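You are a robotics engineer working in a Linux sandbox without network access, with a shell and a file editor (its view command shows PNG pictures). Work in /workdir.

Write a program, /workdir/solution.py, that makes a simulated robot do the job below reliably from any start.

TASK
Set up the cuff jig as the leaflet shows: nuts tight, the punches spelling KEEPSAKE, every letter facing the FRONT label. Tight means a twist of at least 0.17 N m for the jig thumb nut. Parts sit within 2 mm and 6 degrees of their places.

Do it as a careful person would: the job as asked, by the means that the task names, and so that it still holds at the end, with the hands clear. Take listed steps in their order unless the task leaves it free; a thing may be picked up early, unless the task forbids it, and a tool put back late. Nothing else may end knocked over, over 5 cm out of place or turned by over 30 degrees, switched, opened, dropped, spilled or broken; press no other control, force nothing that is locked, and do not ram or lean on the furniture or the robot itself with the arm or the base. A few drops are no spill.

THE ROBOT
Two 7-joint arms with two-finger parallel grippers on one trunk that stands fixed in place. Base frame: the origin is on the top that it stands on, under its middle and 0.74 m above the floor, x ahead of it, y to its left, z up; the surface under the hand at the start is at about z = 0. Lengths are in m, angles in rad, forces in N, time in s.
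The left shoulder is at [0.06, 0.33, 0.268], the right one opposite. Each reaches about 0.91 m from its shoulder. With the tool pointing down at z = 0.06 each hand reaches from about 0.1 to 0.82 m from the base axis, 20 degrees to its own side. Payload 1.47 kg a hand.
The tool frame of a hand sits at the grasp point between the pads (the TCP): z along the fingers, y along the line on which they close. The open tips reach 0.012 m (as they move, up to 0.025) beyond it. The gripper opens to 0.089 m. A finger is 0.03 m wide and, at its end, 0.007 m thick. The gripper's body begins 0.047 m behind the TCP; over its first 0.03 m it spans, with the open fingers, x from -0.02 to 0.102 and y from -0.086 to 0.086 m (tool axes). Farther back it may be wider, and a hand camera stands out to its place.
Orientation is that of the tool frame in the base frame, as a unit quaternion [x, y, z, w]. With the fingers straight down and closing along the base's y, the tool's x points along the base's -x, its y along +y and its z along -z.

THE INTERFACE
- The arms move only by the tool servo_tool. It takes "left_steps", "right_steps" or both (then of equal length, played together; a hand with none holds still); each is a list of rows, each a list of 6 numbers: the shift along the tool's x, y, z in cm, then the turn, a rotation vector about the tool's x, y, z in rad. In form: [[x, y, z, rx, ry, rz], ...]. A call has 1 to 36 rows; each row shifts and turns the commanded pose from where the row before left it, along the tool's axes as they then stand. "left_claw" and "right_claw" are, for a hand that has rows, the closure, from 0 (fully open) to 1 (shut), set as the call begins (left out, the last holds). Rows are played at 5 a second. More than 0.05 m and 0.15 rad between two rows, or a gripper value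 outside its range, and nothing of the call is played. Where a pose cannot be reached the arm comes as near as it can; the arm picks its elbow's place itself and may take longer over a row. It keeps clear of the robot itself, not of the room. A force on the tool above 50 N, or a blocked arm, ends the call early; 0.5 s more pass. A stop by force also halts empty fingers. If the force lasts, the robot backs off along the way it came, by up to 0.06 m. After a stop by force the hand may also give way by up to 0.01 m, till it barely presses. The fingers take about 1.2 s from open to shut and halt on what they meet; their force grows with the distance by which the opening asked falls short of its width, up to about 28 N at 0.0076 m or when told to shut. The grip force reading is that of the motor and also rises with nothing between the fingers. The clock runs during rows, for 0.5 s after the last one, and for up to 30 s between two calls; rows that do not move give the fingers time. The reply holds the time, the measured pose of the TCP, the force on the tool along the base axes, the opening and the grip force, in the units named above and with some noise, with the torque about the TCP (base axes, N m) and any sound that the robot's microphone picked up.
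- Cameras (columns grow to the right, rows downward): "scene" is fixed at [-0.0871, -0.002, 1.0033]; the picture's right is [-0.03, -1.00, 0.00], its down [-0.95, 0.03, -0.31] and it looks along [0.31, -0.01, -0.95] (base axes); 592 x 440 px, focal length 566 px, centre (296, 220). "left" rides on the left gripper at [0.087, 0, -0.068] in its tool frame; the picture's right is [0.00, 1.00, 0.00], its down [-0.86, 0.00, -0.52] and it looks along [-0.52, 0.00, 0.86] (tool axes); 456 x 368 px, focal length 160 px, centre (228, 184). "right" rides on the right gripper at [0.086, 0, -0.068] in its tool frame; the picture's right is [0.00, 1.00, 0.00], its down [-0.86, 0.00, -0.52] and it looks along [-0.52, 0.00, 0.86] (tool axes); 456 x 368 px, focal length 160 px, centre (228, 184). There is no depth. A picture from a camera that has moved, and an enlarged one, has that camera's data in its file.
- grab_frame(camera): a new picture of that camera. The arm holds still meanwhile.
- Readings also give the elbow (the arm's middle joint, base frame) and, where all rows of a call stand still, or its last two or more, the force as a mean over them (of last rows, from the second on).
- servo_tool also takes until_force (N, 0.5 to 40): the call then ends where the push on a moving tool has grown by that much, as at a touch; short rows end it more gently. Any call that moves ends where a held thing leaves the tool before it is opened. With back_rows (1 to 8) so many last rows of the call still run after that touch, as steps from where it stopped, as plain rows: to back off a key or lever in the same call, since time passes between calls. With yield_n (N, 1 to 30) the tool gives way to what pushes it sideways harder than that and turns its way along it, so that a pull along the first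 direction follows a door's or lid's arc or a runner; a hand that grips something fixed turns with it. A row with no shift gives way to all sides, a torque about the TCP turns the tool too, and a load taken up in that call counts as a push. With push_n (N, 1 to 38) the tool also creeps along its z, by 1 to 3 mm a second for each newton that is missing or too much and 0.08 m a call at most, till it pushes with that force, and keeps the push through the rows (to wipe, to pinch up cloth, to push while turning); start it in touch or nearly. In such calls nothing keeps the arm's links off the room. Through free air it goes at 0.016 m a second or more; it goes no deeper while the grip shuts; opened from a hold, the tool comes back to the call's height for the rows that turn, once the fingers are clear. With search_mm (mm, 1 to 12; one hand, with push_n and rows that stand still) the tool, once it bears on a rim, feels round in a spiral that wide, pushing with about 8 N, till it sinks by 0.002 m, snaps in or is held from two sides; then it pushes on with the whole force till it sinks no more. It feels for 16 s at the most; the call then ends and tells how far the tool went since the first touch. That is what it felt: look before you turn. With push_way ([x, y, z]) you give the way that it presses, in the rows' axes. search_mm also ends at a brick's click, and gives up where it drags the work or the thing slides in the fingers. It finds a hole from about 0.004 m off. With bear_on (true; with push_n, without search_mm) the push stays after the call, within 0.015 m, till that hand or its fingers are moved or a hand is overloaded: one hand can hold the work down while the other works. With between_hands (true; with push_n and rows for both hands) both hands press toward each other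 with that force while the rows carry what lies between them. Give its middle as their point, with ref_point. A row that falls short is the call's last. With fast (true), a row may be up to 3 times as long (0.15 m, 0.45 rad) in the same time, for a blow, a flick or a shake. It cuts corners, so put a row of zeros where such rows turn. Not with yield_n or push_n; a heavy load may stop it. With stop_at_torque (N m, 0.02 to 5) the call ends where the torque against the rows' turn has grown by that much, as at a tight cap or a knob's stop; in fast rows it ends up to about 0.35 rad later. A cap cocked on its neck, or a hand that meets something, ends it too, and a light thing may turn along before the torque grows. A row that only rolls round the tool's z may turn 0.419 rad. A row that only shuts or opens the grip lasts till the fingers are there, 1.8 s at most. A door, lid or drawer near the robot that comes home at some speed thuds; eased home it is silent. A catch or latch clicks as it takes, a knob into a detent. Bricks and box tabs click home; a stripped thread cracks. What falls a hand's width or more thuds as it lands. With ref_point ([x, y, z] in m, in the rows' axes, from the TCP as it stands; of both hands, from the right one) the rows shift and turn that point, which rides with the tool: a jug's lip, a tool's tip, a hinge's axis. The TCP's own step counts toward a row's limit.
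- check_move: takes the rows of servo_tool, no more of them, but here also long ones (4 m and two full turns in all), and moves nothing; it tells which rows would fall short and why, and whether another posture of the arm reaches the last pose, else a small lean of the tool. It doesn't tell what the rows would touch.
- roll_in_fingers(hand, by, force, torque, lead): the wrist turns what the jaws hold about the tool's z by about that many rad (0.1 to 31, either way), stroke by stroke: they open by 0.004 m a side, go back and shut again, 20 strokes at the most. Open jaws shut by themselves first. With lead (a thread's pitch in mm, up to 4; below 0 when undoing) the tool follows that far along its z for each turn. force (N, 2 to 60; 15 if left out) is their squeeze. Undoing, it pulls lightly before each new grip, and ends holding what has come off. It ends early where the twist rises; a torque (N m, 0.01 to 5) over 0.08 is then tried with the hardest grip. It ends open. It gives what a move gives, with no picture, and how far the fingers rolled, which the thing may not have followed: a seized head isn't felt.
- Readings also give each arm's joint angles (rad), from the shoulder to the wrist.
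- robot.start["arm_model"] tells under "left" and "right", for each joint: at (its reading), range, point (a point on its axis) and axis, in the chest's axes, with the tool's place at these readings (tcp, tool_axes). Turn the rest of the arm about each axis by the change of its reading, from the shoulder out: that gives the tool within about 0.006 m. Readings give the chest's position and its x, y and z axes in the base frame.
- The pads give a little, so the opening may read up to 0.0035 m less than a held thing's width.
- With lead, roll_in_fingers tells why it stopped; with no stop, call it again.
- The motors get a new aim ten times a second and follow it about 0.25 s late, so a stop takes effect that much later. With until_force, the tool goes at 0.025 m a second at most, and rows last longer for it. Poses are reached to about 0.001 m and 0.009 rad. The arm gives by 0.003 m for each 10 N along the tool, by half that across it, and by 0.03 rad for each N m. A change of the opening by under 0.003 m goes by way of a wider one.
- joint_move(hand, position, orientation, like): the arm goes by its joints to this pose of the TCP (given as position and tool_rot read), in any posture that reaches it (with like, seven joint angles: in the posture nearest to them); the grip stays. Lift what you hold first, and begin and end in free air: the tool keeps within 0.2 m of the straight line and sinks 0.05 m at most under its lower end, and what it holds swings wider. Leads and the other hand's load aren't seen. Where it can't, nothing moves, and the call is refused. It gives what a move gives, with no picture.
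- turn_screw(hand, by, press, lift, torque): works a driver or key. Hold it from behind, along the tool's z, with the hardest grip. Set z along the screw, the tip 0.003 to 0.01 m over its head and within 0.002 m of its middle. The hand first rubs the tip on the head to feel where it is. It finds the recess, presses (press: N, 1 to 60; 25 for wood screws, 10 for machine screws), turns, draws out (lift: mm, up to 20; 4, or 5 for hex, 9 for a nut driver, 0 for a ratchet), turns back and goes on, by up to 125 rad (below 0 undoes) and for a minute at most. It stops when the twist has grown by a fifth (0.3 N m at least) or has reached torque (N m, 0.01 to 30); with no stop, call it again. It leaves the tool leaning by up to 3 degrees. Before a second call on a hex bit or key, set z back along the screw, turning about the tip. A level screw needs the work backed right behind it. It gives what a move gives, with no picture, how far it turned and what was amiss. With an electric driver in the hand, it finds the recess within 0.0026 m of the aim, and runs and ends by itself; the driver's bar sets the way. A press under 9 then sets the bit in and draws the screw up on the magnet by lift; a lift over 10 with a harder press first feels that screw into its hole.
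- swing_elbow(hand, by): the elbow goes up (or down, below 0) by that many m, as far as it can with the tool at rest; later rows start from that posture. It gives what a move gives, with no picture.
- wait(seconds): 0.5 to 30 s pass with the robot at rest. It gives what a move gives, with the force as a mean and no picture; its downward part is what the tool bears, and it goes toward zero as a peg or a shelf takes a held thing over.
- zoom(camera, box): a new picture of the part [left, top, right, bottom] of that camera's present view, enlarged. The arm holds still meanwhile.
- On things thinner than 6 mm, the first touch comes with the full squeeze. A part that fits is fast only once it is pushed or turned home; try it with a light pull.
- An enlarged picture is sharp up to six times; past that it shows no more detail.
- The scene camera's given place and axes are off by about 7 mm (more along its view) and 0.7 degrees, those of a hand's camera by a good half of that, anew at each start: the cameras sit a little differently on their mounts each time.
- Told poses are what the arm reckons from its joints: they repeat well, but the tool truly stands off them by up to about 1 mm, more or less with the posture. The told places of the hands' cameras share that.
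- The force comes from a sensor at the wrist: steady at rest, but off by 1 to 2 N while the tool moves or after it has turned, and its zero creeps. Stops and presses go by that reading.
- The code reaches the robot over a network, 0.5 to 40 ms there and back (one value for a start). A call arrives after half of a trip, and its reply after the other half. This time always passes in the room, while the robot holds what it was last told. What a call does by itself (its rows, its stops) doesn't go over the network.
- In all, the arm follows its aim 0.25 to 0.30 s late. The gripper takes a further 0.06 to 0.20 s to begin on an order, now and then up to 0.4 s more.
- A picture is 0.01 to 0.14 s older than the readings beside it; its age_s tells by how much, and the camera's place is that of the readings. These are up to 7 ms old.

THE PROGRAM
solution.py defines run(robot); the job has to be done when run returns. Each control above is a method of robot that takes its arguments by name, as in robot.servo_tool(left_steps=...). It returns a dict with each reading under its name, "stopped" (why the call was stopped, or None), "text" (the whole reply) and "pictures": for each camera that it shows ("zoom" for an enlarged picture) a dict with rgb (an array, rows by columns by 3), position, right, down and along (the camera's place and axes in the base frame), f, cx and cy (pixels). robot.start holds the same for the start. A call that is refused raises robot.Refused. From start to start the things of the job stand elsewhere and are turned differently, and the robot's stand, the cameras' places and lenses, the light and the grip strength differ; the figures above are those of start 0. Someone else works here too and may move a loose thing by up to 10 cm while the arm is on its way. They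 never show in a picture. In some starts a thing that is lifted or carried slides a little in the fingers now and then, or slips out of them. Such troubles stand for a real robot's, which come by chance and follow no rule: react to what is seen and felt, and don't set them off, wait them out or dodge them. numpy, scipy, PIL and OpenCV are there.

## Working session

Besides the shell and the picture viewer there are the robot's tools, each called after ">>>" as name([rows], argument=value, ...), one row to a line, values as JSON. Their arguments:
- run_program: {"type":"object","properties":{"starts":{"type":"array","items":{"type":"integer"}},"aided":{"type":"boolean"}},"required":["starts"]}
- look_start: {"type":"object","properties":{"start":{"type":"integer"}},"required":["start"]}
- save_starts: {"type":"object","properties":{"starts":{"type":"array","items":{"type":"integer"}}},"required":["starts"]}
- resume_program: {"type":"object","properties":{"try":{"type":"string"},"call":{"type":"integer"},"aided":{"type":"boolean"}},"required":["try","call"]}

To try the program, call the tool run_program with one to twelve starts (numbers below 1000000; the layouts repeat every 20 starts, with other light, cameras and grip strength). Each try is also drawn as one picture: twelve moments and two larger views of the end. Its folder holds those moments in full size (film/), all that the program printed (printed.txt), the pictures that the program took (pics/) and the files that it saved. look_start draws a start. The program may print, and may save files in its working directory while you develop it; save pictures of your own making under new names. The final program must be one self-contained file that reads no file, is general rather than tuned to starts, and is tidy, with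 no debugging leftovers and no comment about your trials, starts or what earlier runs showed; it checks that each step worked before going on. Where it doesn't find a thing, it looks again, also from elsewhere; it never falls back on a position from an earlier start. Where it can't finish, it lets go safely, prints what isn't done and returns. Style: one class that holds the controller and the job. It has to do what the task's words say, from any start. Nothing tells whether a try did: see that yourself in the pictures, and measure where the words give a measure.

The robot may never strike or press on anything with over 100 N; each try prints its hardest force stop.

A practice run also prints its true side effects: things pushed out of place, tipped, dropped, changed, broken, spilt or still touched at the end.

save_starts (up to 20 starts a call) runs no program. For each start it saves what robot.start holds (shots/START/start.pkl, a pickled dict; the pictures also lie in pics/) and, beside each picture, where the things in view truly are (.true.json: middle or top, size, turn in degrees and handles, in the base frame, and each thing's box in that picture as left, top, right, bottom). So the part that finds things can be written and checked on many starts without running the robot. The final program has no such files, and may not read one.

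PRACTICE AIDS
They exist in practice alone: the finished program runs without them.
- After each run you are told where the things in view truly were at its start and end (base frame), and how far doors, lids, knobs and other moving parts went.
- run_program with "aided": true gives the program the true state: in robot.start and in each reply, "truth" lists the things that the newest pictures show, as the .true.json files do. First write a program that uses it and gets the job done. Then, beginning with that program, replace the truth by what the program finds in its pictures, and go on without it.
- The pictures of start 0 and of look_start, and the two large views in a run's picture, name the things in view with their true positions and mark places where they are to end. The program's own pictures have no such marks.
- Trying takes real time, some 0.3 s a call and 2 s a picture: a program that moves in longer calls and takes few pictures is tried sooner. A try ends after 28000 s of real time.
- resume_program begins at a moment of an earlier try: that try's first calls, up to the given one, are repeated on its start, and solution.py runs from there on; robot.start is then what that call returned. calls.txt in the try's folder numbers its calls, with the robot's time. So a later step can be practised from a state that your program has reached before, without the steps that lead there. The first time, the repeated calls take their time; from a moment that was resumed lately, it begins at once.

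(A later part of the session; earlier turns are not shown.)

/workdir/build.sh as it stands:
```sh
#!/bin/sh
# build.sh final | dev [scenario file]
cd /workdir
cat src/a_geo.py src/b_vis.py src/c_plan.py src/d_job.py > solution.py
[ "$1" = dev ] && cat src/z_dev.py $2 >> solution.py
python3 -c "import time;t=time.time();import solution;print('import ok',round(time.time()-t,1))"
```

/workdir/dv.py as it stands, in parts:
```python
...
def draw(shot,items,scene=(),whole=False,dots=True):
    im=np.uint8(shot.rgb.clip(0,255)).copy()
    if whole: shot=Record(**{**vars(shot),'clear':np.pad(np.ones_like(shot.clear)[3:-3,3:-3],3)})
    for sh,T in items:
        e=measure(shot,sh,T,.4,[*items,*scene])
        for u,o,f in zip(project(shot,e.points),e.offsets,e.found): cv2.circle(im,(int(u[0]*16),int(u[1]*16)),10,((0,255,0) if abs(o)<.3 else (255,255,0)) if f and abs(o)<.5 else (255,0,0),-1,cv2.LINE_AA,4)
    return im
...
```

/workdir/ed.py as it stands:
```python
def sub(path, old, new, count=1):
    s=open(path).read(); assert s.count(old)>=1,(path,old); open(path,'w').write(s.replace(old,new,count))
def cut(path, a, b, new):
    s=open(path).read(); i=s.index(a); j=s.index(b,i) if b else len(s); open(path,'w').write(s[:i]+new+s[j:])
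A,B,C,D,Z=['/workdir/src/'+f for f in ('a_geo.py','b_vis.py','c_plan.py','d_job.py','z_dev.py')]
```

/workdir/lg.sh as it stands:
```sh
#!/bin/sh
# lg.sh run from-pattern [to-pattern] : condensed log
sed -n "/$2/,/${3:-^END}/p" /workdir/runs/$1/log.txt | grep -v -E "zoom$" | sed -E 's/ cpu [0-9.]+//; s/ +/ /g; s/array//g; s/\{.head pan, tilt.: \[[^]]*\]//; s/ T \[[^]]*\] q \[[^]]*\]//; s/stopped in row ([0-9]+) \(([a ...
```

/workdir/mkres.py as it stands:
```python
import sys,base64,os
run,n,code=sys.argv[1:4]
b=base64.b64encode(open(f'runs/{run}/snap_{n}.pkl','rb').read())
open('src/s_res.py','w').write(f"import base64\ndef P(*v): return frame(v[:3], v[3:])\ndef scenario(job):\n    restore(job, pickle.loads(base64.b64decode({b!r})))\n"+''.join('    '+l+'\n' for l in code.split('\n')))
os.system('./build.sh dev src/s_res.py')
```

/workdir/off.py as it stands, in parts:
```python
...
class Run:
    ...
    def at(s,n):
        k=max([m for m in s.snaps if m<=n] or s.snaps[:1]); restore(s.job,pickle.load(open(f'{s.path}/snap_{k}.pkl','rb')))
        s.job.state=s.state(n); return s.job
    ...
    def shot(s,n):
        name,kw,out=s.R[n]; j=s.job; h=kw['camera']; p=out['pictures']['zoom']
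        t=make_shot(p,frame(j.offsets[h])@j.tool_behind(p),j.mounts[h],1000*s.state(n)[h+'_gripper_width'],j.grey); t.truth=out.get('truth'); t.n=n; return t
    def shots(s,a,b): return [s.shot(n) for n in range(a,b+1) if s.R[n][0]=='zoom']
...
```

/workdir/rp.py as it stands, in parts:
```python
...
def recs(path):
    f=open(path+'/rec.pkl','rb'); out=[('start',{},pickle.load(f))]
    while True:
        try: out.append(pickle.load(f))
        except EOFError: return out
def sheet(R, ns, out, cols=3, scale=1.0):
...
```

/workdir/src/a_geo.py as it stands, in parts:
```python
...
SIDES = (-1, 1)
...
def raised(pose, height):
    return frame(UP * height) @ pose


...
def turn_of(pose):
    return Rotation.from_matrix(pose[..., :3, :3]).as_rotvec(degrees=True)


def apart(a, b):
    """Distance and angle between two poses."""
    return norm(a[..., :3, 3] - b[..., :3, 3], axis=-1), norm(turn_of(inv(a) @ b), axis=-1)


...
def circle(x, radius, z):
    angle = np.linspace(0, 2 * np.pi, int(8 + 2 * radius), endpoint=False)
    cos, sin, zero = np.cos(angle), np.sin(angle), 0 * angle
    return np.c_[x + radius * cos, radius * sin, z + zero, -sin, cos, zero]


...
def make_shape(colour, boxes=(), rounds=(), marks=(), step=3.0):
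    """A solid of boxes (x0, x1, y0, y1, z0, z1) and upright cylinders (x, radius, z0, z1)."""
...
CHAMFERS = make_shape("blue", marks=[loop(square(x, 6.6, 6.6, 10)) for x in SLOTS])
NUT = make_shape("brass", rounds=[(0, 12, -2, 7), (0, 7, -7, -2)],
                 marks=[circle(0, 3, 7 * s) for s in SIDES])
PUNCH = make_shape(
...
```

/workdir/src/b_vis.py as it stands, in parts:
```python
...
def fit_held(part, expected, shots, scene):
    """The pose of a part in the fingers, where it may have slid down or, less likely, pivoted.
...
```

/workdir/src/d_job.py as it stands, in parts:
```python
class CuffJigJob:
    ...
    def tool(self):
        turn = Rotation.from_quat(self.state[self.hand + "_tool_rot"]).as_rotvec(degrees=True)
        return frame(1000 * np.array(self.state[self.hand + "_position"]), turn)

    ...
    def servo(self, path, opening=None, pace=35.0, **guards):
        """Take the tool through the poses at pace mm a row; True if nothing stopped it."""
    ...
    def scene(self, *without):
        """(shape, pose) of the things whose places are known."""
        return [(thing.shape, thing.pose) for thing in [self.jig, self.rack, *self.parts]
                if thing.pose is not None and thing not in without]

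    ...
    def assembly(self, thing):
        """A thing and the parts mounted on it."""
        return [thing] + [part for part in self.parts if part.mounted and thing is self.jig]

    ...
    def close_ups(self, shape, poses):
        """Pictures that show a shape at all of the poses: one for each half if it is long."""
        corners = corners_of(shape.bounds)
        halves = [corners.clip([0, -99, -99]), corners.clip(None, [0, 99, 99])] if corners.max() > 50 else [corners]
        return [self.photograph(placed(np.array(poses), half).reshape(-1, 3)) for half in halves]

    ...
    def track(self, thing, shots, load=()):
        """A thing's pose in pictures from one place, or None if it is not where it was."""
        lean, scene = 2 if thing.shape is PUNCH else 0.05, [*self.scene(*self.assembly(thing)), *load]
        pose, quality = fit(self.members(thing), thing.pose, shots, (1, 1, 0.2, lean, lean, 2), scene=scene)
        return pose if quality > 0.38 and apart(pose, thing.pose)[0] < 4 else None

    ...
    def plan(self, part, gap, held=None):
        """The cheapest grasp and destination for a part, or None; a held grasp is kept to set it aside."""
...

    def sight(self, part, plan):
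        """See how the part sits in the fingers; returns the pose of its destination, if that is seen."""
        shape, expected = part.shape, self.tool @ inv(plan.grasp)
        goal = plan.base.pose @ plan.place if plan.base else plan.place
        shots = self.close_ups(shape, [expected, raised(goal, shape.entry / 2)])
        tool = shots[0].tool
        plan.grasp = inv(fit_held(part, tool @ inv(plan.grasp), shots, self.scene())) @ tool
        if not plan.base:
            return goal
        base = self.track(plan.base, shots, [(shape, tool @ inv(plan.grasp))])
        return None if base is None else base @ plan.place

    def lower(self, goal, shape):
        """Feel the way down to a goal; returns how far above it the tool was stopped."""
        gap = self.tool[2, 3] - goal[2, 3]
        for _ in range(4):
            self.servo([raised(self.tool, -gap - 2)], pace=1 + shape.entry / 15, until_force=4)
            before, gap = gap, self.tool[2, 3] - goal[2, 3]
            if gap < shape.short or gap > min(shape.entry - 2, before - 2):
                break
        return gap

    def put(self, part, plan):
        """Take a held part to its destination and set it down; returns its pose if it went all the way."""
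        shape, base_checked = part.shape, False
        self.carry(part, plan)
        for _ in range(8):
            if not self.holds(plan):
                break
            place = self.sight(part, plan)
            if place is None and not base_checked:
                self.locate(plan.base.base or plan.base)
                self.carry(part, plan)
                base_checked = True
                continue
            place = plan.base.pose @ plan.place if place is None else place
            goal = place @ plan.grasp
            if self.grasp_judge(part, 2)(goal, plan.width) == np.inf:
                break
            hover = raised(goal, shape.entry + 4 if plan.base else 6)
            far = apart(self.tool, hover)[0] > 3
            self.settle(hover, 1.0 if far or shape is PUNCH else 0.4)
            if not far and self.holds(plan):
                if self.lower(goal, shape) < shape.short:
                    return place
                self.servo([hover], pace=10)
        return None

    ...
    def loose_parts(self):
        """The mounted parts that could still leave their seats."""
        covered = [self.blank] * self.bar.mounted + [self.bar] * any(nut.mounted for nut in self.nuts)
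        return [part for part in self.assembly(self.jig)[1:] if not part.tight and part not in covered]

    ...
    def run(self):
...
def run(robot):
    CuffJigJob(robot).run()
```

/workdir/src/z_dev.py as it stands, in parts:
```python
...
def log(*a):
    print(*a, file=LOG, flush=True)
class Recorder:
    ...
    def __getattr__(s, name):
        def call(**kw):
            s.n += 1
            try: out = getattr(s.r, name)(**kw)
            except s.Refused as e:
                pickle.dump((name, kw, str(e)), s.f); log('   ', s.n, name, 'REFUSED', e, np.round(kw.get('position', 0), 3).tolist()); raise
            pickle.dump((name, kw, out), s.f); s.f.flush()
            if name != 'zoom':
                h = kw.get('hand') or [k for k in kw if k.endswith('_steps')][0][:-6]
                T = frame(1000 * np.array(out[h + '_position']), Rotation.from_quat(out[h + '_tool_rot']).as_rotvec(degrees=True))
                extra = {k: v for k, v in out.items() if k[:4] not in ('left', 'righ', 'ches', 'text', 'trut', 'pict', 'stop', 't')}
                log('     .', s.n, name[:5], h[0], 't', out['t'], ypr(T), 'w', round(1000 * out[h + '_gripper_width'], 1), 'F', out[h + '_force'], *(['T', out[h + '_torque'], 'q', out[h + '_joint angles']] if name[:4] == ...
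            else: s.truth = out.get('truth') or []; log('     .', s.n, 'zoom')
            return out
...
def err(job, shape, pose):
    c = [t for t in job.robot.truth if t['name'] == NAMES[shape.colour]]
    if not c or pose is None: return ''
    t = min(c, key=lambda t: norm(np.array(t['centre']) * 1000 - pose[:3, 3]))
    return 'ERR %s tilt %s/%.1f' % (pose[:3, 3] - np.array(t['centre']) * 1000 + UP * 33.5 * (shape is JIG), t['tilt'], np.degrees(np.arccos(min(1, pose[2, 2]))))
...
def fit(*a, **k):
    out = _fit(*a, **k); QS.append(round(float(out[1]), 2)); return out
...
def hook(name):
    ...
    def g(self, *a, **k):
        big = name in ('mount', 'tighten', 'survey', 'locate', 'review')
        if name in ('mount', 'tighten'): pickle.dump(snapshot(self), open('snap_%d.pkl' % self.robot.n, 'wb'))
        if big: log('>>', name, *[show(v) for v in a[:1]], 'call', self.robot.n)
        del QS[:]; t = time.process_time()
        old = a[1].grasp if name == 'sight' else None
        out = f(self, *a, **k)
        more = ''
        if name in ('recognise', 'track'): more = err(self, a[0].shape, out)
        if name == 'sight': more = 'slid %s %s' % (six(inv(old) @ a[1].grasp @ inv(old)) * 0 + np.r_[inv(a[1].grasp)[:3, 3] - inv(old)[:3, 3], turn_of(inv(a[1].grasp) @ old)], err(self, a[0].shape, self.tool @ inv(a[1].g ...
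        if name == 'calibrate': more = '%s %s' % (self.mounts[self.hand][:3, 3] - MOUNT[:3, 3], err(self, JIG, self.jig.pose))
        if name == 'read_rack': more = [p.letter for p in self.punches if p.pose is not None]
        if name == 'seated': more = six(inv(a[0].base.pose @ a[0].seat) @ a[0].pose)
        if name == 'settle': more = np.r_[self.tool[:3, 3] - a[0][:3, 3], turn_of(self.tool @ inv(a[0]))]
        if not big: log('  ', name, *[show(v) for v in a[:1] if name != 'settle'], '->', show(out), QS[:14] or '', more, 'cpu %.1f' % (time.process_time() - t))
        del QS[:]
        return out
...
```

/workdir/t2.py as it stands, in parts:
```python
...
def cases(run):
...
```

```bash
cd /workdir && cat > e1.py <<'E'
from ed import *
sub(D,"covered = [self.blank] * self.bar.mounted + [self.bar] * any(nut.mounted for nut in self.nuts)\n        return [part for part in self.assembly(self.jig)[1:] if not part.tight and part not in covered]",
"""covers = {self.blank.name: [self.bar], self.bar.name: self.nuts}
        return [part for part in self.assembly(self.jig)[1:]
                if not part.tight and not any(cover.mounted for cover in covers.get(part.name, ()))]""")
E
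python3 e1.py; cat > sm.sh <<'E'
#!/bin/sh
# sm.sh run... : one-line summary of steps and anomalies
for r in "$@"; do echo "== $r: $(grep -E '^>> (mount|tighten)' /workdir/runs/$r/log.txt | sed -E 's/>> mount //; s/>> tighten /T-/; s/ call /@/; s/punch /p/; s/ \(.\)//; s/ nut//; s/guide //' | tr '\n' ' ') $(grep '^END' /workdir/runs/$r/log.txt | cut -c1-60)"
grep -n -E '(pick|glimpsed|screw|seated) .*-> False|(put|recognise|track|plan|sight) .*-> None|drag|lay_down|REFUSED|Error' /workdir/runs/$r/log.txt | sed -E 's/ cpu [0-9.]+//; s/ +/ /g' | cut -c1-${W:-130} | head -${N:-12}; done
E
chmod +x sm.sh; ./sm.sh $(ls runs | grep 014_)
```

```text
== 014_start10: blank@65 bar@96 bar@109 left@140 left@218 right@251 T-left@277  END 616.8 [('left nut', False), ('punch 1 (K)', False), ('pu
132: pick guide bar -> False 
149: seated guide bar -> False [250.4 159.3 -30. 27. -2.6 -11. ]
297: put left nut -> None 
326: seated left nut -> False [231.2 101.7 -60.6 -0. -0. -10.6]
483:TypeError: can't multiply sequence by non-int of type 'numpy.bool'
== 014_start20: blank@69 bar@98 left@129 right@154 T-left@187  END 497.6 [('left nut', False), ('punch 1 (K)', False), ('pu
339:TypeError: can't multiply sequence by non-int of type 'numpy.bool'
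== 014_start21: blank@73 bar@105 left@141 right@170 T-left@198  END 527.5 [('left nut', False), ('punch 1 (K)', False), ('pu
347:TypeError: can't multiply sequence by non-int of type 'numpy.bool'
== 014_start22: blank@72 bar@99 left@137 left@214 left@281 left@354 right@381 T-left@423  END 786.0 [('left nut', False), ('punch 1 (K)', False), ('pu
288: put left nut -> None 
316: seated left nut -> False [222.2 92.8 -60.5 -0. -0. 2.3]
406: put left nut -> None 
432: seated left nut -> False [-108.1 148.7 -60.8 -0. -0. -169.7]
524: put left nut -> None 
554: seated left nut -> False [-108.6 148.1 -60.8 0. 0. 152.9]
730:TypeError: can't multiply sequence by non-int of type 'numpy.bool'
== 014_start25: blank@71 bar@99 left@136 right@160 T-left@198  END 518.1 [('left nut', False), ('punch 1 (K)', False), ('pu
72: recognise right nut -> None 
355:TypeError: can't multiply sequence by non-int of type 'numpy.bool'
== 014_start31: blank@72 bar@100 left@134 right@158 T-left@186  END 521.8 [('left nut', False), ('punch 1 (K)', False), ('pu
332:TypeError: can't multiply sequence by non-int of type 'numpy.bool'
== 014_start32: blank@73 bar@103 left@139  END 285.1 [('left nut', False), ('right nut', False), ('punc
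208: put left nut -> None 
256:TypeError: can't multiply sequence by non-int of type 'numpy.bool'
== 014_start33: blank@72 bar@103 left@137 right@164 T-left@212  END 534.0 [('left nut', False), ('punch 1 (K)', False), ('pu
376:TypeError: can't multiply sequence by non-int of type 'numpy.bool'
```

```bash
cd /workdir && f(){ sed -n "$2p" runs/$1/log.txt | grep -v -E "zoom$|joint|track jig" | sed -E 's/ cpu [0-9.]+//; s/ +/ /g; s/array//g; s/\{.head pan, tilt.: \[[^]]*\]//; s/ T \[[^]]*\] q \[[^]]*\]//; s/stopped in row ([0-9]+) \(([a-z]+) hand\): the force on the tool changed.*/TOUCH \1/' | cut -c1-150; }; f 014_start22 213,288; echo; f 014_start32 190,208; echo; f 014_start10 120,132
```

```text
 sight left nut -> [199.9 -28.6 74.5 -0. 0. 30. ] slid [-0.6 0. 0.7 0. -0.1 -0. ] ERR [-2.1 -0.6 -0.7] tilt 1/0.2
 . 150 servo r t 269.6 [ 207.7 -28.4 109.1 -179.8 -15.7 0.2] w 23.2 F [0.0, 0.1, -0.6] 
 . 151 servo r t 270.4 [207.1 -29.3 110.1 179.7 -16.3 -0.1] w 23.2 F [-0.1, -0.3, -0.7] 
 . 152 servo r t 271.2 [207.7 -28.2 109. 179.7 -15.7 0.2] w 23.2 F [0.0, -0.1, -0.4] 
 . 153 servo r t 272.0 [ 207.4 -28.2 110. -179.8 -15.7 0.2] w 23.2 F [0.1, 0.0, -0.7] 
 settle -> None [-0. 0.4 0.5 -0.2 -0.2 0.3]
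 . 154 servo r t 273.9 [ 206.9 -28.3 104. -179.8 -15.7 0.2] w 23.2 F [-0.4, 0.1, 0.2] TOUCH 7
 lower [ 207.4 -28.6 98.5 -178.3 0.1 25. ] -> 5.460954311568614 
 . 155 servo r t 274.6 [208.3 -28.5 109.9 179.8 -16.1 -0.2] w 23.2 F [-0.3, -0.3, -0.4] 
 sight left nut -> [199.8 -28.5 74.5 -0. 0. 30. ] slid [-0.6 0. 0.6 0. -0.3 -0. ] ERR [-3. -0.4 -1.5] tilt 1/0.5
 . 157 servo r t 276.2 [ 208. -28.7 109.5 -179.8 -15.7 0.1] w 23.2 F [0.0, -0.1, -0.1] 
 . 158 servo r t 276.9 [208.2 -28.5 110.5 179.6 -15.6 0. ] w 23.2 F [0.0, -0.1, -0.5] 
 . 159 servo r t 277.7 [ 207.1 -28.2 110.2 -179.8 -15.7 -0. ] w 23.2 F [0.2, 0.1, -0.4] 
 . 160 servo r t 278.5 [ 208.2 -28.9 110.2 -179.8 -15.6 -0. ] w 23.2 F [0.0, -0.1, -0.4] 
 settle -> None [ 0.3 -0.4 0.2 0. -0. 0.2]
 . 161 servo r t 280.2 [ 208.2 -29.3 104.7 -179.8 -15.6 0.1] w 23.2 F [-0.2, -0.1, 0.4] TOUCH 6
 lower [207.9 -28.5 99. 178.3 0. -24.5] -> 5.702060654207827 
 . 162 servo r t 280.9 [208.2 -28.6 110.2 179.9 -15.4 -0.5] w 23.2 F [0.0, 0.2, -0.4] 
 sight left nut -> [199.2 -28.4 74.5 -0. -0. 30.4] slid [-0.6 0. 0.6 0. -0.2 -0. ] ERR [-3.6 -0.4 -1.8] tilt 1/0.4
 . 164 servo r t 282.5 [ 208.3 -28.4 110. -179.8 -15.7 0.1] w 23.2 F [0.3, 0.0, -0.5] 
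 . 165 servo r t 283.3 [ 207.5 -28. 110.8 -179.5 -15.3 0.3] w 23.2 F [0.2, 0.3, -0.2] 
 . 166 servo r t 284.1 [ 208.4 -28.4 110.9 -179.8 -15.6 0.1] w 23.2 F [-0.1, 0.3, -0.4] 
 . 167 servo r t 284.8 [ 208.3 -28.4 110.7 -179.7 -15.5 -0.4] w 23.2 F [0.2, 0.2, -0.5] 
 settle -> None [ 0.3 -0. 0.2 0.4 0. -0.2]
 . 168 servo r t 286.6 [ 207.8 -28.6 105. -179.7 -15.5 -0.4] w 23.2 F [-0.2, 0.3, 0.4] TOUCH 6
 lower [208. -28.4 99.5 178.3 0.6 -24.2] -> 5.541819893581675 
 . 169 servo r t 287.4 [ 208.1 -28.1 110.7 -179.5 -15.2 0.3] w 23.2 F [0.1, 0.1, -0.1] 
 sight left nut -> [199.9 -28.3 74.5 -0. 0. 30. ] slid [ 1.2 -0. -1.4 0. -0.9 -0. ] ERR [-2.1 -0.3 -1.3] tilt 1/0.7
 . 171 servo r t 289.1 [ 206.1 -28.8 108.8 -180. -14.5 -0.1] w 23.2 F [0.0, 0.2, 0.0] 
 . 172 servo r t 289.8 [ 206.7 -27.9 109.9 -180. -14.5 -0.1] w 23.2 F [-0.2, -0.1, -0.1] 
 . 173 servo r t 290.6 [207.8 -28.1 109.6 179.8 -14.7 0.4] w 23.2 F [-0.1, -0.1, 0.0] 
 . 174 servo r t 291.4 [ 205.8 -28.7 109.4 -180. -14.5 -0.1] w 23.2 F [-0.5, 0.0, -0.4] 
 settle -> None [-1. -0.4 -0.1 0.1 -0.1 0. ]
 . 175 servo r t 293.2 [ 206.1 -28.6 103.9 -180. -14.5 -0.1] w 23.2 F [-0.3, 0.0, 0.2] TOUCH 6
 lower [206.8 -28.3 98.5 178.6 -0.1 -22.8] -> 5.370321236481061 
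 . 176 servo r t 293.9 [ 207.2 -28.4 109.3 -180. -14.5 -0.1] w 23.2 F [-0.1, -0.2, -0.3] 
 sight left nut -> [199.7 -28.4 74.5 -0. 0. 30.1] slid [ 0. -0. -0. 0. 0.2 -0. ] ERR [-1.6 -0.4 -0.7] tilt 0/0.3
 . 178 servo r t 295.3 [206.7 -27.8 110.5 179.9 -15.2 0. ] w 23.2 F [0.1, -0.2, -0.1] 
 . 179 servo r t 296.1 [ 205.6 -28.7 109. -180. -14.5 -0.1] w 23.2 F [0.3, -0.2, -0.2] 
 . 180 servo r t 296.9 [ 207.3 -28.2 109.1 -179.6 -14.7 0.3] w 23.2 F [0.1, -0.2, 0.0] 
 . 181 servo r t 297.6 [ 207.1 -28.7 109.6 -180. -14.9 -0.4] w 23.2 F [0.0, -0.2, -0.4] 
 settle -> None [ 0.5 -0.3 0.1 0.3 0.2 -0.1]
 . 182 servo r t 299.5 [ 206.3 -28.5 103.6 -180. -14.9 -0.4] w 23.2 F [-0.1, 0.1, 0.2] TOUCH 6
 lower [206.6 -28.4 98.5 178.5 0.1 -23.1] -> 5.133006770501055 
 . 183 servo r t 300.2 [207.3 -28.9 109.6 179.9 -14.7 0.3] w 23.2 F [0.1, -0.2, -0.1] 
 sight left nut -> [199.6 -28.5 74.5 -0. -0. 30.2] slid [ 0. 0. -0. 0. 0.1 -0. ] ERR [-1.6 0. -1.3] tilt 0/0.3
 . 185 servo r t 301.7 [ 205.7 -28.2 108.9 -179.5 -14.5 -0.1] w 23.2 F [-0.1, 0.0, -0.7] 
 . 186 servo r t 302.5 [207.1 -28.8 110.2 179.9 -15.2 0.1] w 23.2 F [0.1, -0.3, -0.4] 
 . 187 servo r t 303.3 [ 206.1 -27.6 109.7 -179.5 -14.5 -0.1] w 23.2 F [0.1, -0.3, -0.3] 
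 . 188 servo r t 304.0 [ 206.8 -29. 109.4 -180. -14.9 -0.4] w 23.2 F [0.2, 0.1, -0.2] 
 settle -> None [ 0.3 -0.6 -0. 0.3 0.1 -0.2]
 . 189 servo r t 305.8 [ 206.9 -28.5 104.2 -180. -14.9 -0.4] w 23.2 F [0.0, -0.2, 0.2] TOUCH 6
 lower [206.5 -28.4 98.4 178.5 0.3 -23.2] -> 5.780469713895883 
 . 190 servo r t 306.5 [ 206.7 -28.7 110.1 -179.6 -14.7 0.3] w 23.2 F [0.3, 0.0, -0.5] 
 sight left nut -> [199.9 -28.5 74.5 -0. 0. 29.9] slid [ 0. 0. -0. 0. -0.1 -0. ] ERR [-1.1 -0.9 -0.8] tilt 1/0.3
 . 192 servo r t 308.0 [206.6 -28.7 108.7 179.8 -14.8 0.4] w 23.2 F [0.1, -0.2, -0.6] 
 . 193 servo r t 308.7 [ 207. -27.9 109.8 -180. -14.5 -0.1] w 23.2 F [0.1, -0.5, -0.7] 
 . 194 servo r t 309.5 [206.5 -29. 109.6 179.5 -14.9 -0.3] w 23.2 F [-0.1, -0.2, -0.4] 
 . 195 servo r t 310.3 [ 207.2 -27.9 109.8 -179.9 -14.7 0.3] w 23.2 F [0.1, -0.4, -0.4] 
 settle -> None [ 0.5 0.6 0.4 -0.3 -0. 0.2]
 . 196 servo r t 312.0 [ 206.5 -28. 104.1 -179.9 -14.8 0.5] w 23.2 F [-0.4, 0.2, 0.1] TOUCH 6
 lower [ 206.7 -28.5 98.4 -178.5 0.1 23.1] -> 5.700111045155069 
 . 197 servo r t 312.8 [ 206.4 -28.3 109.1 -179.8 -14.5 -0.1] w 23.2 F [0.1, 0.0, -0.4] 
 put left nut -> None 

 recognise guide bar -> [299.7 -20.4 51.5 0.2 0.2 -89.7] [('chamfer', -135.0), 0.84, 0.36] ERR [-0.3 0.6 -0.5] tilt 0/0.2
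 seated guide bar -> True [ 0.5 -0. -0.3 -0. 0.2 0.2]
 seated guide bar -> True [ 0.5 -0. -0.3 -0. 0.2 0.2]
>> mount left nut call 139
 plan left nut -> ('grasp', ([ 0. , 0. , 21.4, 142.8, 109.6, -0. ]), 'jig', ([-92., 0., 67., 0., 0., 120.])) 
 . 141 servo r t 249.8 [ 348.9 -268.5 118.9 165.8 0.1 0.2] w 32.4 F [-0.2, 0.1, -0.1] 
 . 142 servo r t 250.9 [ 348.8 -269. 68.3 165.3 -0.4 -0.2] w 32.4 F [-0.3, -0.2, -0.5] 
 track left nut -> [ 348.8 -269. 15. 0. 0. -89.4] [0.97] ERR [-0.2 0. -0. ] tilt 0/0.0
 . 144 servo r t 251.7 [ 348.4 -268.9 60.5 165.9 0.4 0.1] w 32.4 F [-0.2, 0.2, -0.3] 
 settle -> None [-0.4 0.1 0.1 -0.2 -0.3 0.3]
 . 145 servo r t 253.7 [ 349.1 -268.8 36.8 165.3 0.1 -0.4] w 32.4 F [0.1, -0.1, -0.2] 
 . 146 servo r t 255.4 [ 349.2 -268.8 36.7 165.3 -0.4 -0.2] w 22.8 F [0.0, 0.0, 0.1] 
 pick left nut -> True 
 . 147 servo r t 256.2 [ 349.2 -269. 44.7 165.3 -0.4 -0.2] w 22.8 F [0.1, 0.1, -0.6] 
 . 148 servo r t 258.2 [ 356.5 -248.4 118.2 174.2 -0.2 -0.2] w 0.0 F [0.0, 0.0, 0.0] stopped in row 8 (right hand): the held thing left the tool; the 
 carry left nut -> None 
 put left nut -> None 

 . 90 servo r t 159.5 [ 199.8 -125.2 103.6 -90.3 -19.5 0.3] w 88.7 F [0.1, 0.0, -0.2] 
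 recognise blank -> [ 200.6 -119.1 34.9 0.1 0.1 -90. ] [0.8, 0.81, 0.8, 0.81, 0.81] ERR [-0.4 -0.1 -1.1] tilt 0/0.1
 seated blank -> True [-0.6 0.3 -0.7 -0. 0.1 0. ]
 seated blank -> True [-0.6 0.3 -0.7 -0. 0.1 0. ]
>> mount guide bar call 96
 plan guide bar -> ('grasp', ([ -6.2, 0. , 23. , 0. , 165. , 0. ]), 'jig', ([ 0., 0., 44., 0., 0., 0.])) 
 pick guide bar -> False 
```

```bash
cd /workdir && cat > t1.py <<'E'
exec(open('t2.py').read().split('rng=')[0])
data=[];ims=[]
for run in sorted(glob.glob('runs/014_*'))+['runs/013_start1','runs/013_start12']:
  r=Run(run); k=0
  for n0,name,g,zs in cases(run):
    if 'nut' not in name: continue
    k+=1
    if k!=2: continue
    j=r.at(n0); part=[p for p in j.parts if p.name==name][0]; shots=[r.shot(n) for n in zs]
    exp=shots[0].tool@inv(g); axes=shots[0].tool[:3,:3]
    c=min([np.array(t['centre'])*1000 for t in shots[0].truth if t['name']=='jig thumb nut'],key=lambda c:norm(c-exp[:3,3])); o=[]
    for rad in (11.5,11.75,12):
        sh=make_shape("brass", rounds=[(0, rad, -2, 7), (0, 7, -7, -2)], marks=[circle(0, 3, 7 * s) for s in SIDES])
        p,q=fit([(sh,np.eye(4))],exp,shots,(9,.5,9,.1,1,.1),axes,reach=1); o.append('%s %.2f'%(((p[:3,3]-c)@axes).round(1),q))
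    print(run[5:],((exp[:3,3]-c)@axes).round(1),'|',*o)
    ims.append(draw(shots[0],[(NUT,fit_held(part,exp,shots,[]))]))
sheet('v/a.png',ims[1:7],3)
E
python3 t1.py
```

```text
014_start10 [-0.3 -0.6  1. ] | [ 1.  -0.6 -1.1] 0.97 [-0.2 -0.6  0.1] 0.98 [-1.4 -0.7  1.3] 1.00
014_start20 [-1.2 -0.2  1.7] | [ 0.9 -0.2 -0.8] 1.00 [ 0.2 -0.3 -0.1] 1.00 [-1.3 -0.3  1.3] 1.00
014_start21 [0.4 0.2 0.6] | [ 1.3  0.2 -1.4] 1.00 [ 0.3  0.2 -0.4] 1.00 [-1.1  0.3  0.9] 1.00
014_start22 [-0.6  1.   0.9] | [ 0.5  1.  -0.7] 1.00 [-0.5  1.   0.3] 1.00 [-1.7  1.   1.5] 1.00
014_start25 [-1.3  0.1  0.1] | [ 1.7  0.1 -2.3] 1.00 [ 0.1  0.1 -0.6] 1.00 [-1.3  0.1  0.9] 1.00
014_start31 [-0.2 -0.9  2. ] | [ 0.4 -0.9 -0.6] 1.00 [-1.1 -0.9  0.7] 1.00 [-2.5 -0.9  2.1] 0.98
014_start33 [ 0.8  1.  -0.6] | [ 1.9  1.  -2.5] 1.00 [ 0.4  1.  -1. ] 1.00 [-1.1  1.   0.6] 1.00
013_start1 [-0.2  0.5 -0.3] | [ 0.3  0.6 -1.4] 1.00 [-0.6  0.6 -0.4] 0.98 [-1.6  0.6  0.6] 1.00
013_start12 [ 0.2 -0.1  1.2] | [ 1.5 -0.1 -1.2] 0.96 [ 0.  -0.1  0.1] 0.96 [-1.4 -0.2  1.5] 0.98
```

View /workdir/v/a.png

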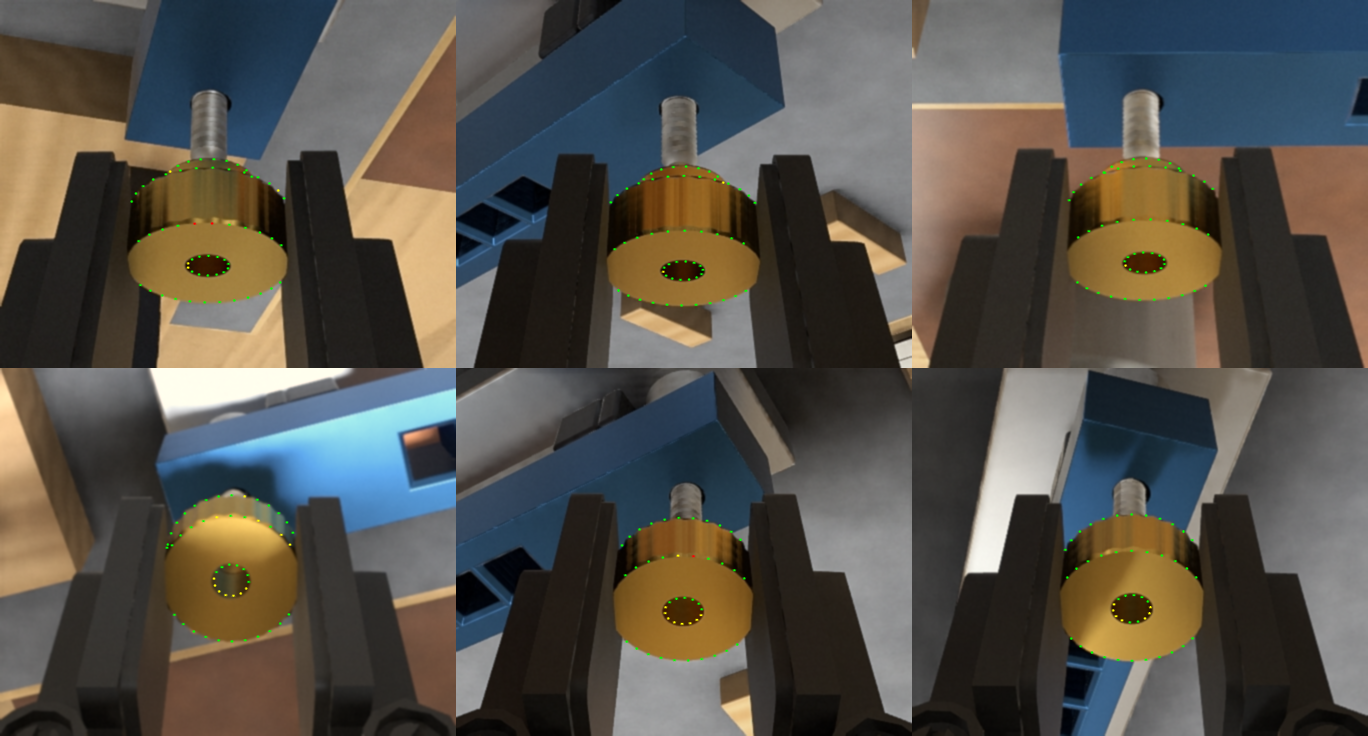

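```bash
cd /workdir && cat > e1.py <<'E'
from ed import *
sub(A,"rounds=[(0, 12, -2, 7), (0, 7, -7, -2)],\n                 marks=[circle(0, 3, 7 * s)","rounds=[(0, 11.75, -2, 7), (0, 7, -7, -2)],\n                 marks=[circle(0, 3.25, 7 * s)")
cut(D,'    def sight(self','    def put(','''    def sight(self, part, plan):
        """The grasp as the part now sits in the fingers, and the pose of its destination if that is seen."""
        shape, place = part.shape, plan.base.pose @ plan.place if plan.base else plan.place
        shots = self.close_ups(shape, [self.tool @ inv(plan.grasp), raised(place, shape.entry / 2)])
        tool = shots[0].tool
        pose = fit_held(part, tool @ inv(plan.grasp), shots, self.scene())
        if max(apart(pose, tool @ inv(plan.grasp))) > 2.5:
            plan.grasp = inv(pose) @ tool
        if plan.base:
            base = self.track(plan.base, shots, [(shape, pose)])
            place = None if base is None else base @ plan.place
        return inv(pose) @ tool, place

    def lower(self, goal, shape):
        """Feel the way down to a goal; returns how far above it the tool was stopped."""
        gap = self.tool[2, 3] - goal[2, 3]
        for _ in range(4):
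            self.servo([raised(self.tool, -gap - 2)], pace=1 + shape.entry / 15, until_force=4)
            before, gap = gap, self.tool[2, 3] - goal[2, 3]
            if gap < shape.short or gap > min(shape.entry - 2, before - 2):
                break
        if shape is NUT and shape.short <= gap < shape.entry + 2:
            self.servo([self.tool] * 2, push_n=6, search_mm=3, push_way=(-self.tool[2, :3]).tolist())
        return self.tool[2, 3] - goal[2, 3]

''')
sub(D,"            place = self.sight(part, plan)\n","            grasp, place = self.sight(part, plan)\n")
sub(D,"            goal = place @ plan.grasp\n","            goal = place @ grasp\n")
sub(Z,"inv(a[1].grasp)[:3, 3] - inv(old)[:3, 3], turn_of(inv(a[1].grasp) @ old)], err(self, a[0].shape, self.tool @ inv(a[1].grasp)))","inv(out[0])[:3, 3] - inv(old)[:3, 3], turn_of(inv(out[0]) @ old)], err(self, a[0].shape, self.tool @ inv(out[0])))")
sub(Z,"out['stopped'] or '', extra or '')","out['stopped'] or '', {k: v for k, v in extra.items() if k[:4] != 'head'} or '', out['text'][:300] if 'search_mm' in kw else '')")
E
python3 e1.py; python3 mkres.py 014_start22 137 'nut=job.nuts[0]
true_seat=nut.seat; nut.seat=nut.seat@P(1.5,1.5,0,0,0,0); job.fetch(nut); nut.seat=true_seat
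job.grip(89); job.locate(nut); nut.mounted=job.seated(nut)
job.work(); job.withdraw()'
```

```text
import ok 0.9
```

>>> resume_program(try="014_start22", call=137, aided=true)

```text
start 22: the program ran to its end; ended at 1054 s after 301 calls; force stops 0; side effects: none; picture: runs/015_start22/film.png
truly, at the start (base frame, m): copper cuff blank middle [0.335, -0.12, 0.021], turned -90.0 degrees; blue guide bar middle [0.352, -0.399, 0.018], turned -90.0 degrees; cuff punch middle [0.26, 0.113, 0.047], turned -90.0 degrees; cuff punch middle [0.2, 0.147, 0.047], turned -90.0 degrees; cuff punch middle [0.26, 0.045, 0.047], turned -90.0 degrees; cuff punch middle [0.2, 0.079, 0.047], turned -90.0 degrees; cuff punch middle [0.26, 0.147, 0.047], turned -90.0 degrees; cuff punch middle [0.2, 0.113, 0.047], turned -90.0 degrees; cuff punch middle [0.2, 0.045, 0.047], turned -90.0 degrees; cuff punch middle [0.26, 0.079, 0.047], turned -90.0 degrees; jig thumb nut middle [0.221, -0.291, 0.015], turned -64.0 degrees; jig thumb nut middle [0.235, -0.355, 0.015], turned -90.0 degrees; cuff jig leaflet middle [0.536, -0.106, 0.133], turned -91.0 degrees; grey work board middle [0.275, -0.12, 0.015], turned -90.0 degrees; cuff jig middle [0.2, -0.12, 0.042], turned -90.0 degrees
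truly, at the end (base frame, m): blue guide bar middle [0.2, -0.121, 0.052], turned 90.0 degrees; cuff punch middle [0.2, -0.156, 0.072], turned -89.0 degrees; cuff punch middle [0.2, -0.169, 0.072], turned -89.0 degrees; cuff punch middle [0.2, -0.085, 0.072], turned -90.0 degrees; cuff punch middle [0.2, -0.113, 0.072], turned -90.0 degrees; cuff punch middle [0.2, -0.128, 0.072], turned -89.0 degrees; cuff punch middle [0.2, -0.142, 0.072], turned -89.0 degrees; cuff punch middle [0.199, -0.071, 0.072], turned -90.0 degrees; cuff punch middle [0.2, -0.1, 0.072], turned -90.0 degrees; jig thumb nut middle [0.2, -0.212, 0.069], turned -68.0 degrees; jig thumb nut middle [0.2, -0.028, 0.069], turned -100.0 degrees; cuff jig middle [0.2, -0.12, 0.042], turned -90.0 degrees; grey work board middle [0.275, -0.12, 0.015], turned -90.0 degrees; cuff jig leaflet middle [0.536, -0.106, 0.133], turned -91.0 degrees
```

```bash
cd /workdir && ./sm.sh 015_start22; ./lg.sh 015_start22 'pick left' 'put left' | cut -c1-420 | tail -8; grep -E "calibrate|roll_" runs/015_start22/log.txt | sed -E 's/ +/ /g; s/ q \[[^]]*\]//' | cut -c1-190
```

```text
== 015_start22: right@27 T-left@53 T-right@92 p1@131 p2@156 p3@180 p4@197 p5@214 p6@231 p7@248 p8@265  END 1053.9 [] [np.True_, np.True_]
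280: glimpsed punch 2 (E) -> False 
left_force: [0.3, 0.5, 0.3]
left_mean force: [0.09, 0.57, 0.31]
left_torque: [-0.05, 0.06, -0.08]
left_gripper_width: 0.0887
left_gripper_force: 0.0
left_joint angles: [0.438, 0.026, 0.01, 0.3, 0.002, 1.922
 lower [ 207.6 -30.1 97. -178.5 0.1 23.5] -> 0.11137792661762091 
 put left nut -> [201.5 -30.1 74.5 -0. 0. 29.9] 
 . 63 roll_ r t 406.4 [200.1 -28.8 93.1 43.8 0.6 1.1] w 36.0 F [-0.3, 0.0, -0.1] T [0.02, -0.03, -0.02] {'fingers rolled': 19.199, 'strokes': 7} 
 . 65 roll_ r t 467.9 [200.2 -28.5 90.5 43.5 0.5 0.6] w 34.7 F [0.0, 0.2, -0.2] T [0.0, 0.01, -0.01] {'fingers rolled': 15.708, 'strokes': 6} 
 . 66 roll_ r t 501.3 [200.2 -28.5 88.8 80.3 -0.1 0.8] w 34.7 F [-0.4, 0.1, 0.1] T [-0.01, -0.05, -0.01] the twist at the wrist rose to the torque asked for {'fingers rolled': 2.67, 'strokes
 calibrate -> None [0.66, 0.67, 0.67, 0.66, 0.28, 0.51, 0.28, 0.31, 0.36, 0.66, 0.69, 0.49, 0.69, 0.2] [ 2.3 -1. -3.5] ERR [-0.1 -0.1 -0.5] tilt 0/0.0 cpu 6.5
 . 111 roll_ l t 642.5 [ 200.3 -212. 93.5 -85.9 -0.1 0.1] w 35.3 F [-0.3, -0.7, -0.8] T [0.06, -0.07, -0.02] {'fingers rolled': 19.024, 'strokes': 7} 
 . 112 roll_ l t 702.8 [ 199.8 -212.2 91.4 -85.9 -0.8 0.1] w 35.3 F [-0.1, -0.5, -1.0] T [0.04, -0.04, -0.02] {'fingers rolled': 15.708, 'strokes': 6} 
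 . 113 roll_ l t 735.4 [ 200.1 -212. 89.9 74.1 0.6 -0.3] w 35.3 F [0.1, 0.1, -0.2] T [-0.01, 0.02, 0.0] the twist at the wrist rose to the torque asked for {'fingers rolled': 3.194, 'strokes
```

View /workdir/runs/015_start22/film.png

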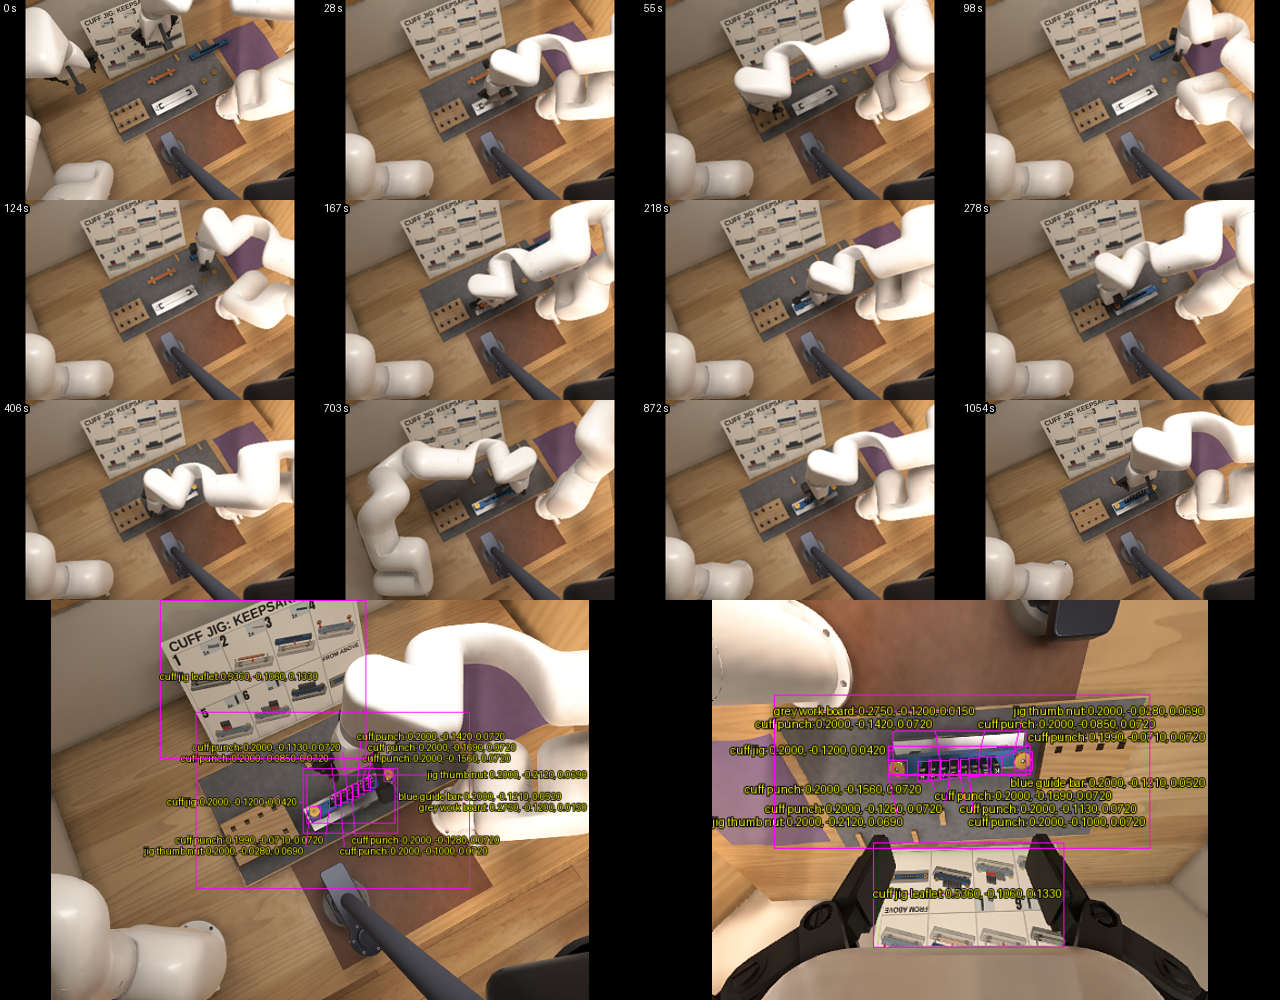

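```bash
cd /workdir && sed -i "s/, out\['text'\]\[:300\] if 'search_mm' in kw else '')/, 'SEARCH' if 'search_mm' in kw else '')/" src/z_dev.py; grep -B3 -A1 "^left_position" runs/015_start22/log.txt | head -5 | cut -c1-330; cat > t1.py <<'E'
exec(open('off.py').read())
R=recs('runs/015_start22'); zs=[n for n in range(len(R)) if R[n][0]=='zoom'][-6:]
ims=[np.ascontiguousarray(R[n][2]['pictures']['zoom']['rgb'][::-1,::-1]) for n in zs]
sheet('v/a.png',ims,3)
E
python3 t1.py; ls v | head -40
```

```text
   settle -> None  [-0.1  0.1 -0.2  0.3  0.2  0.3] cpu 0.0
     . 17 servo r t 272.9 [ 208.1  -30.   104.  -179.7  -15.2   -0.3] w 23.2 F [0.0, -0.2, 0.9] T [-0.04, 0.0, 0.01] q [0.372, -0.168, 0.618, 2.562, 0.408, 0.908, 0.688] stopped in row 5 (right hand): the force on the tool changed by as much as was asked; the commanded pose now lies on the row's line, as far along as the tool go
     . 18 servo r t 278.2 [ 205.   -28.8   97.1 -180.   -15.1   -0.4] w 23.2 F [0.5, 0.7, 0.6] T [0.03, -0.02, -0.02] q [0.379, -0.154, 0.625, 2.574, 0.412, 0.878, 0.696] stopped in row 2 (right hand): it sank and bears again, or is held from two sides; the commanded pose is now the measured one {'the right tool went since the f
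left_position: [0.3632, 0.1838, 0.8134]
left_tool_rot: [-0.006, 0.902, -0.19, 0.388]
a.png
b.png
m0.png
m1.png
m2.png
m3.png
n.png
s.png
```

View /workdir/v/a.png

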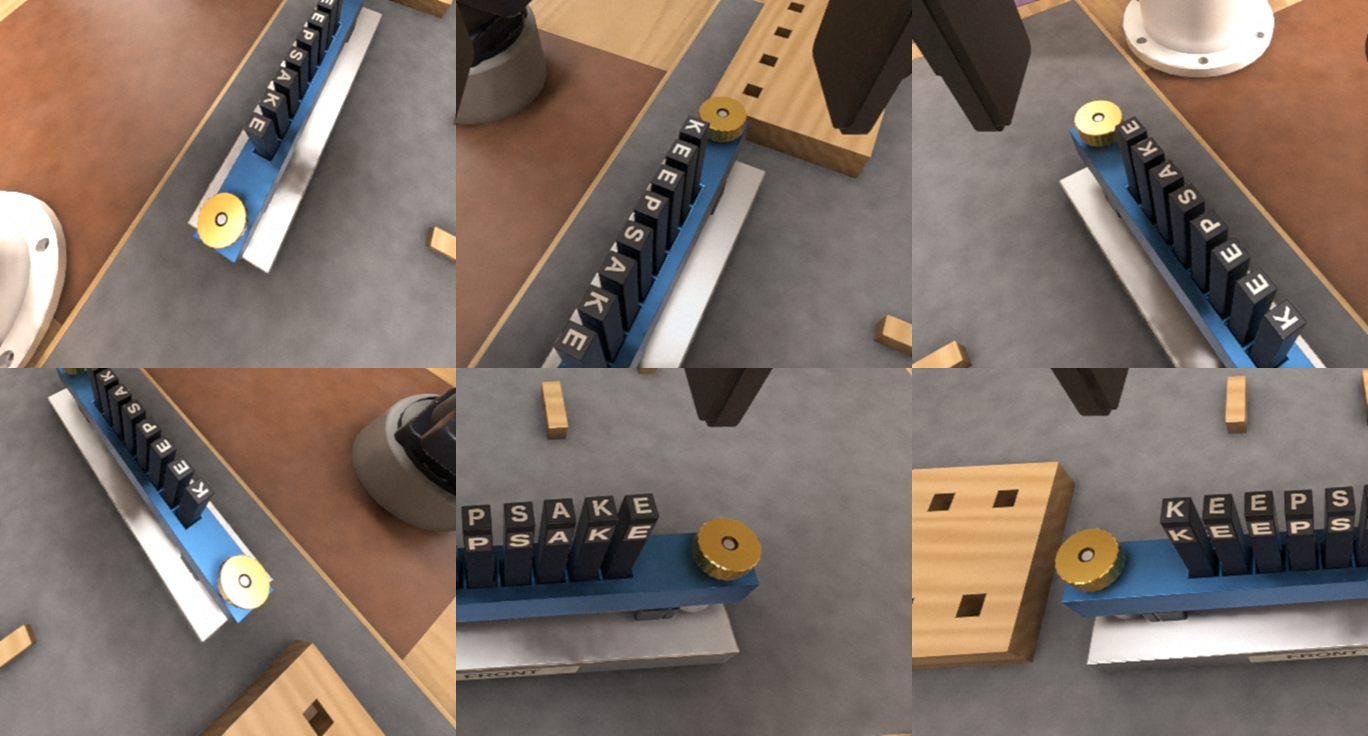

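```bash
cd /workdir && ./build.sh dev
```

```text
import ok 0.8
```

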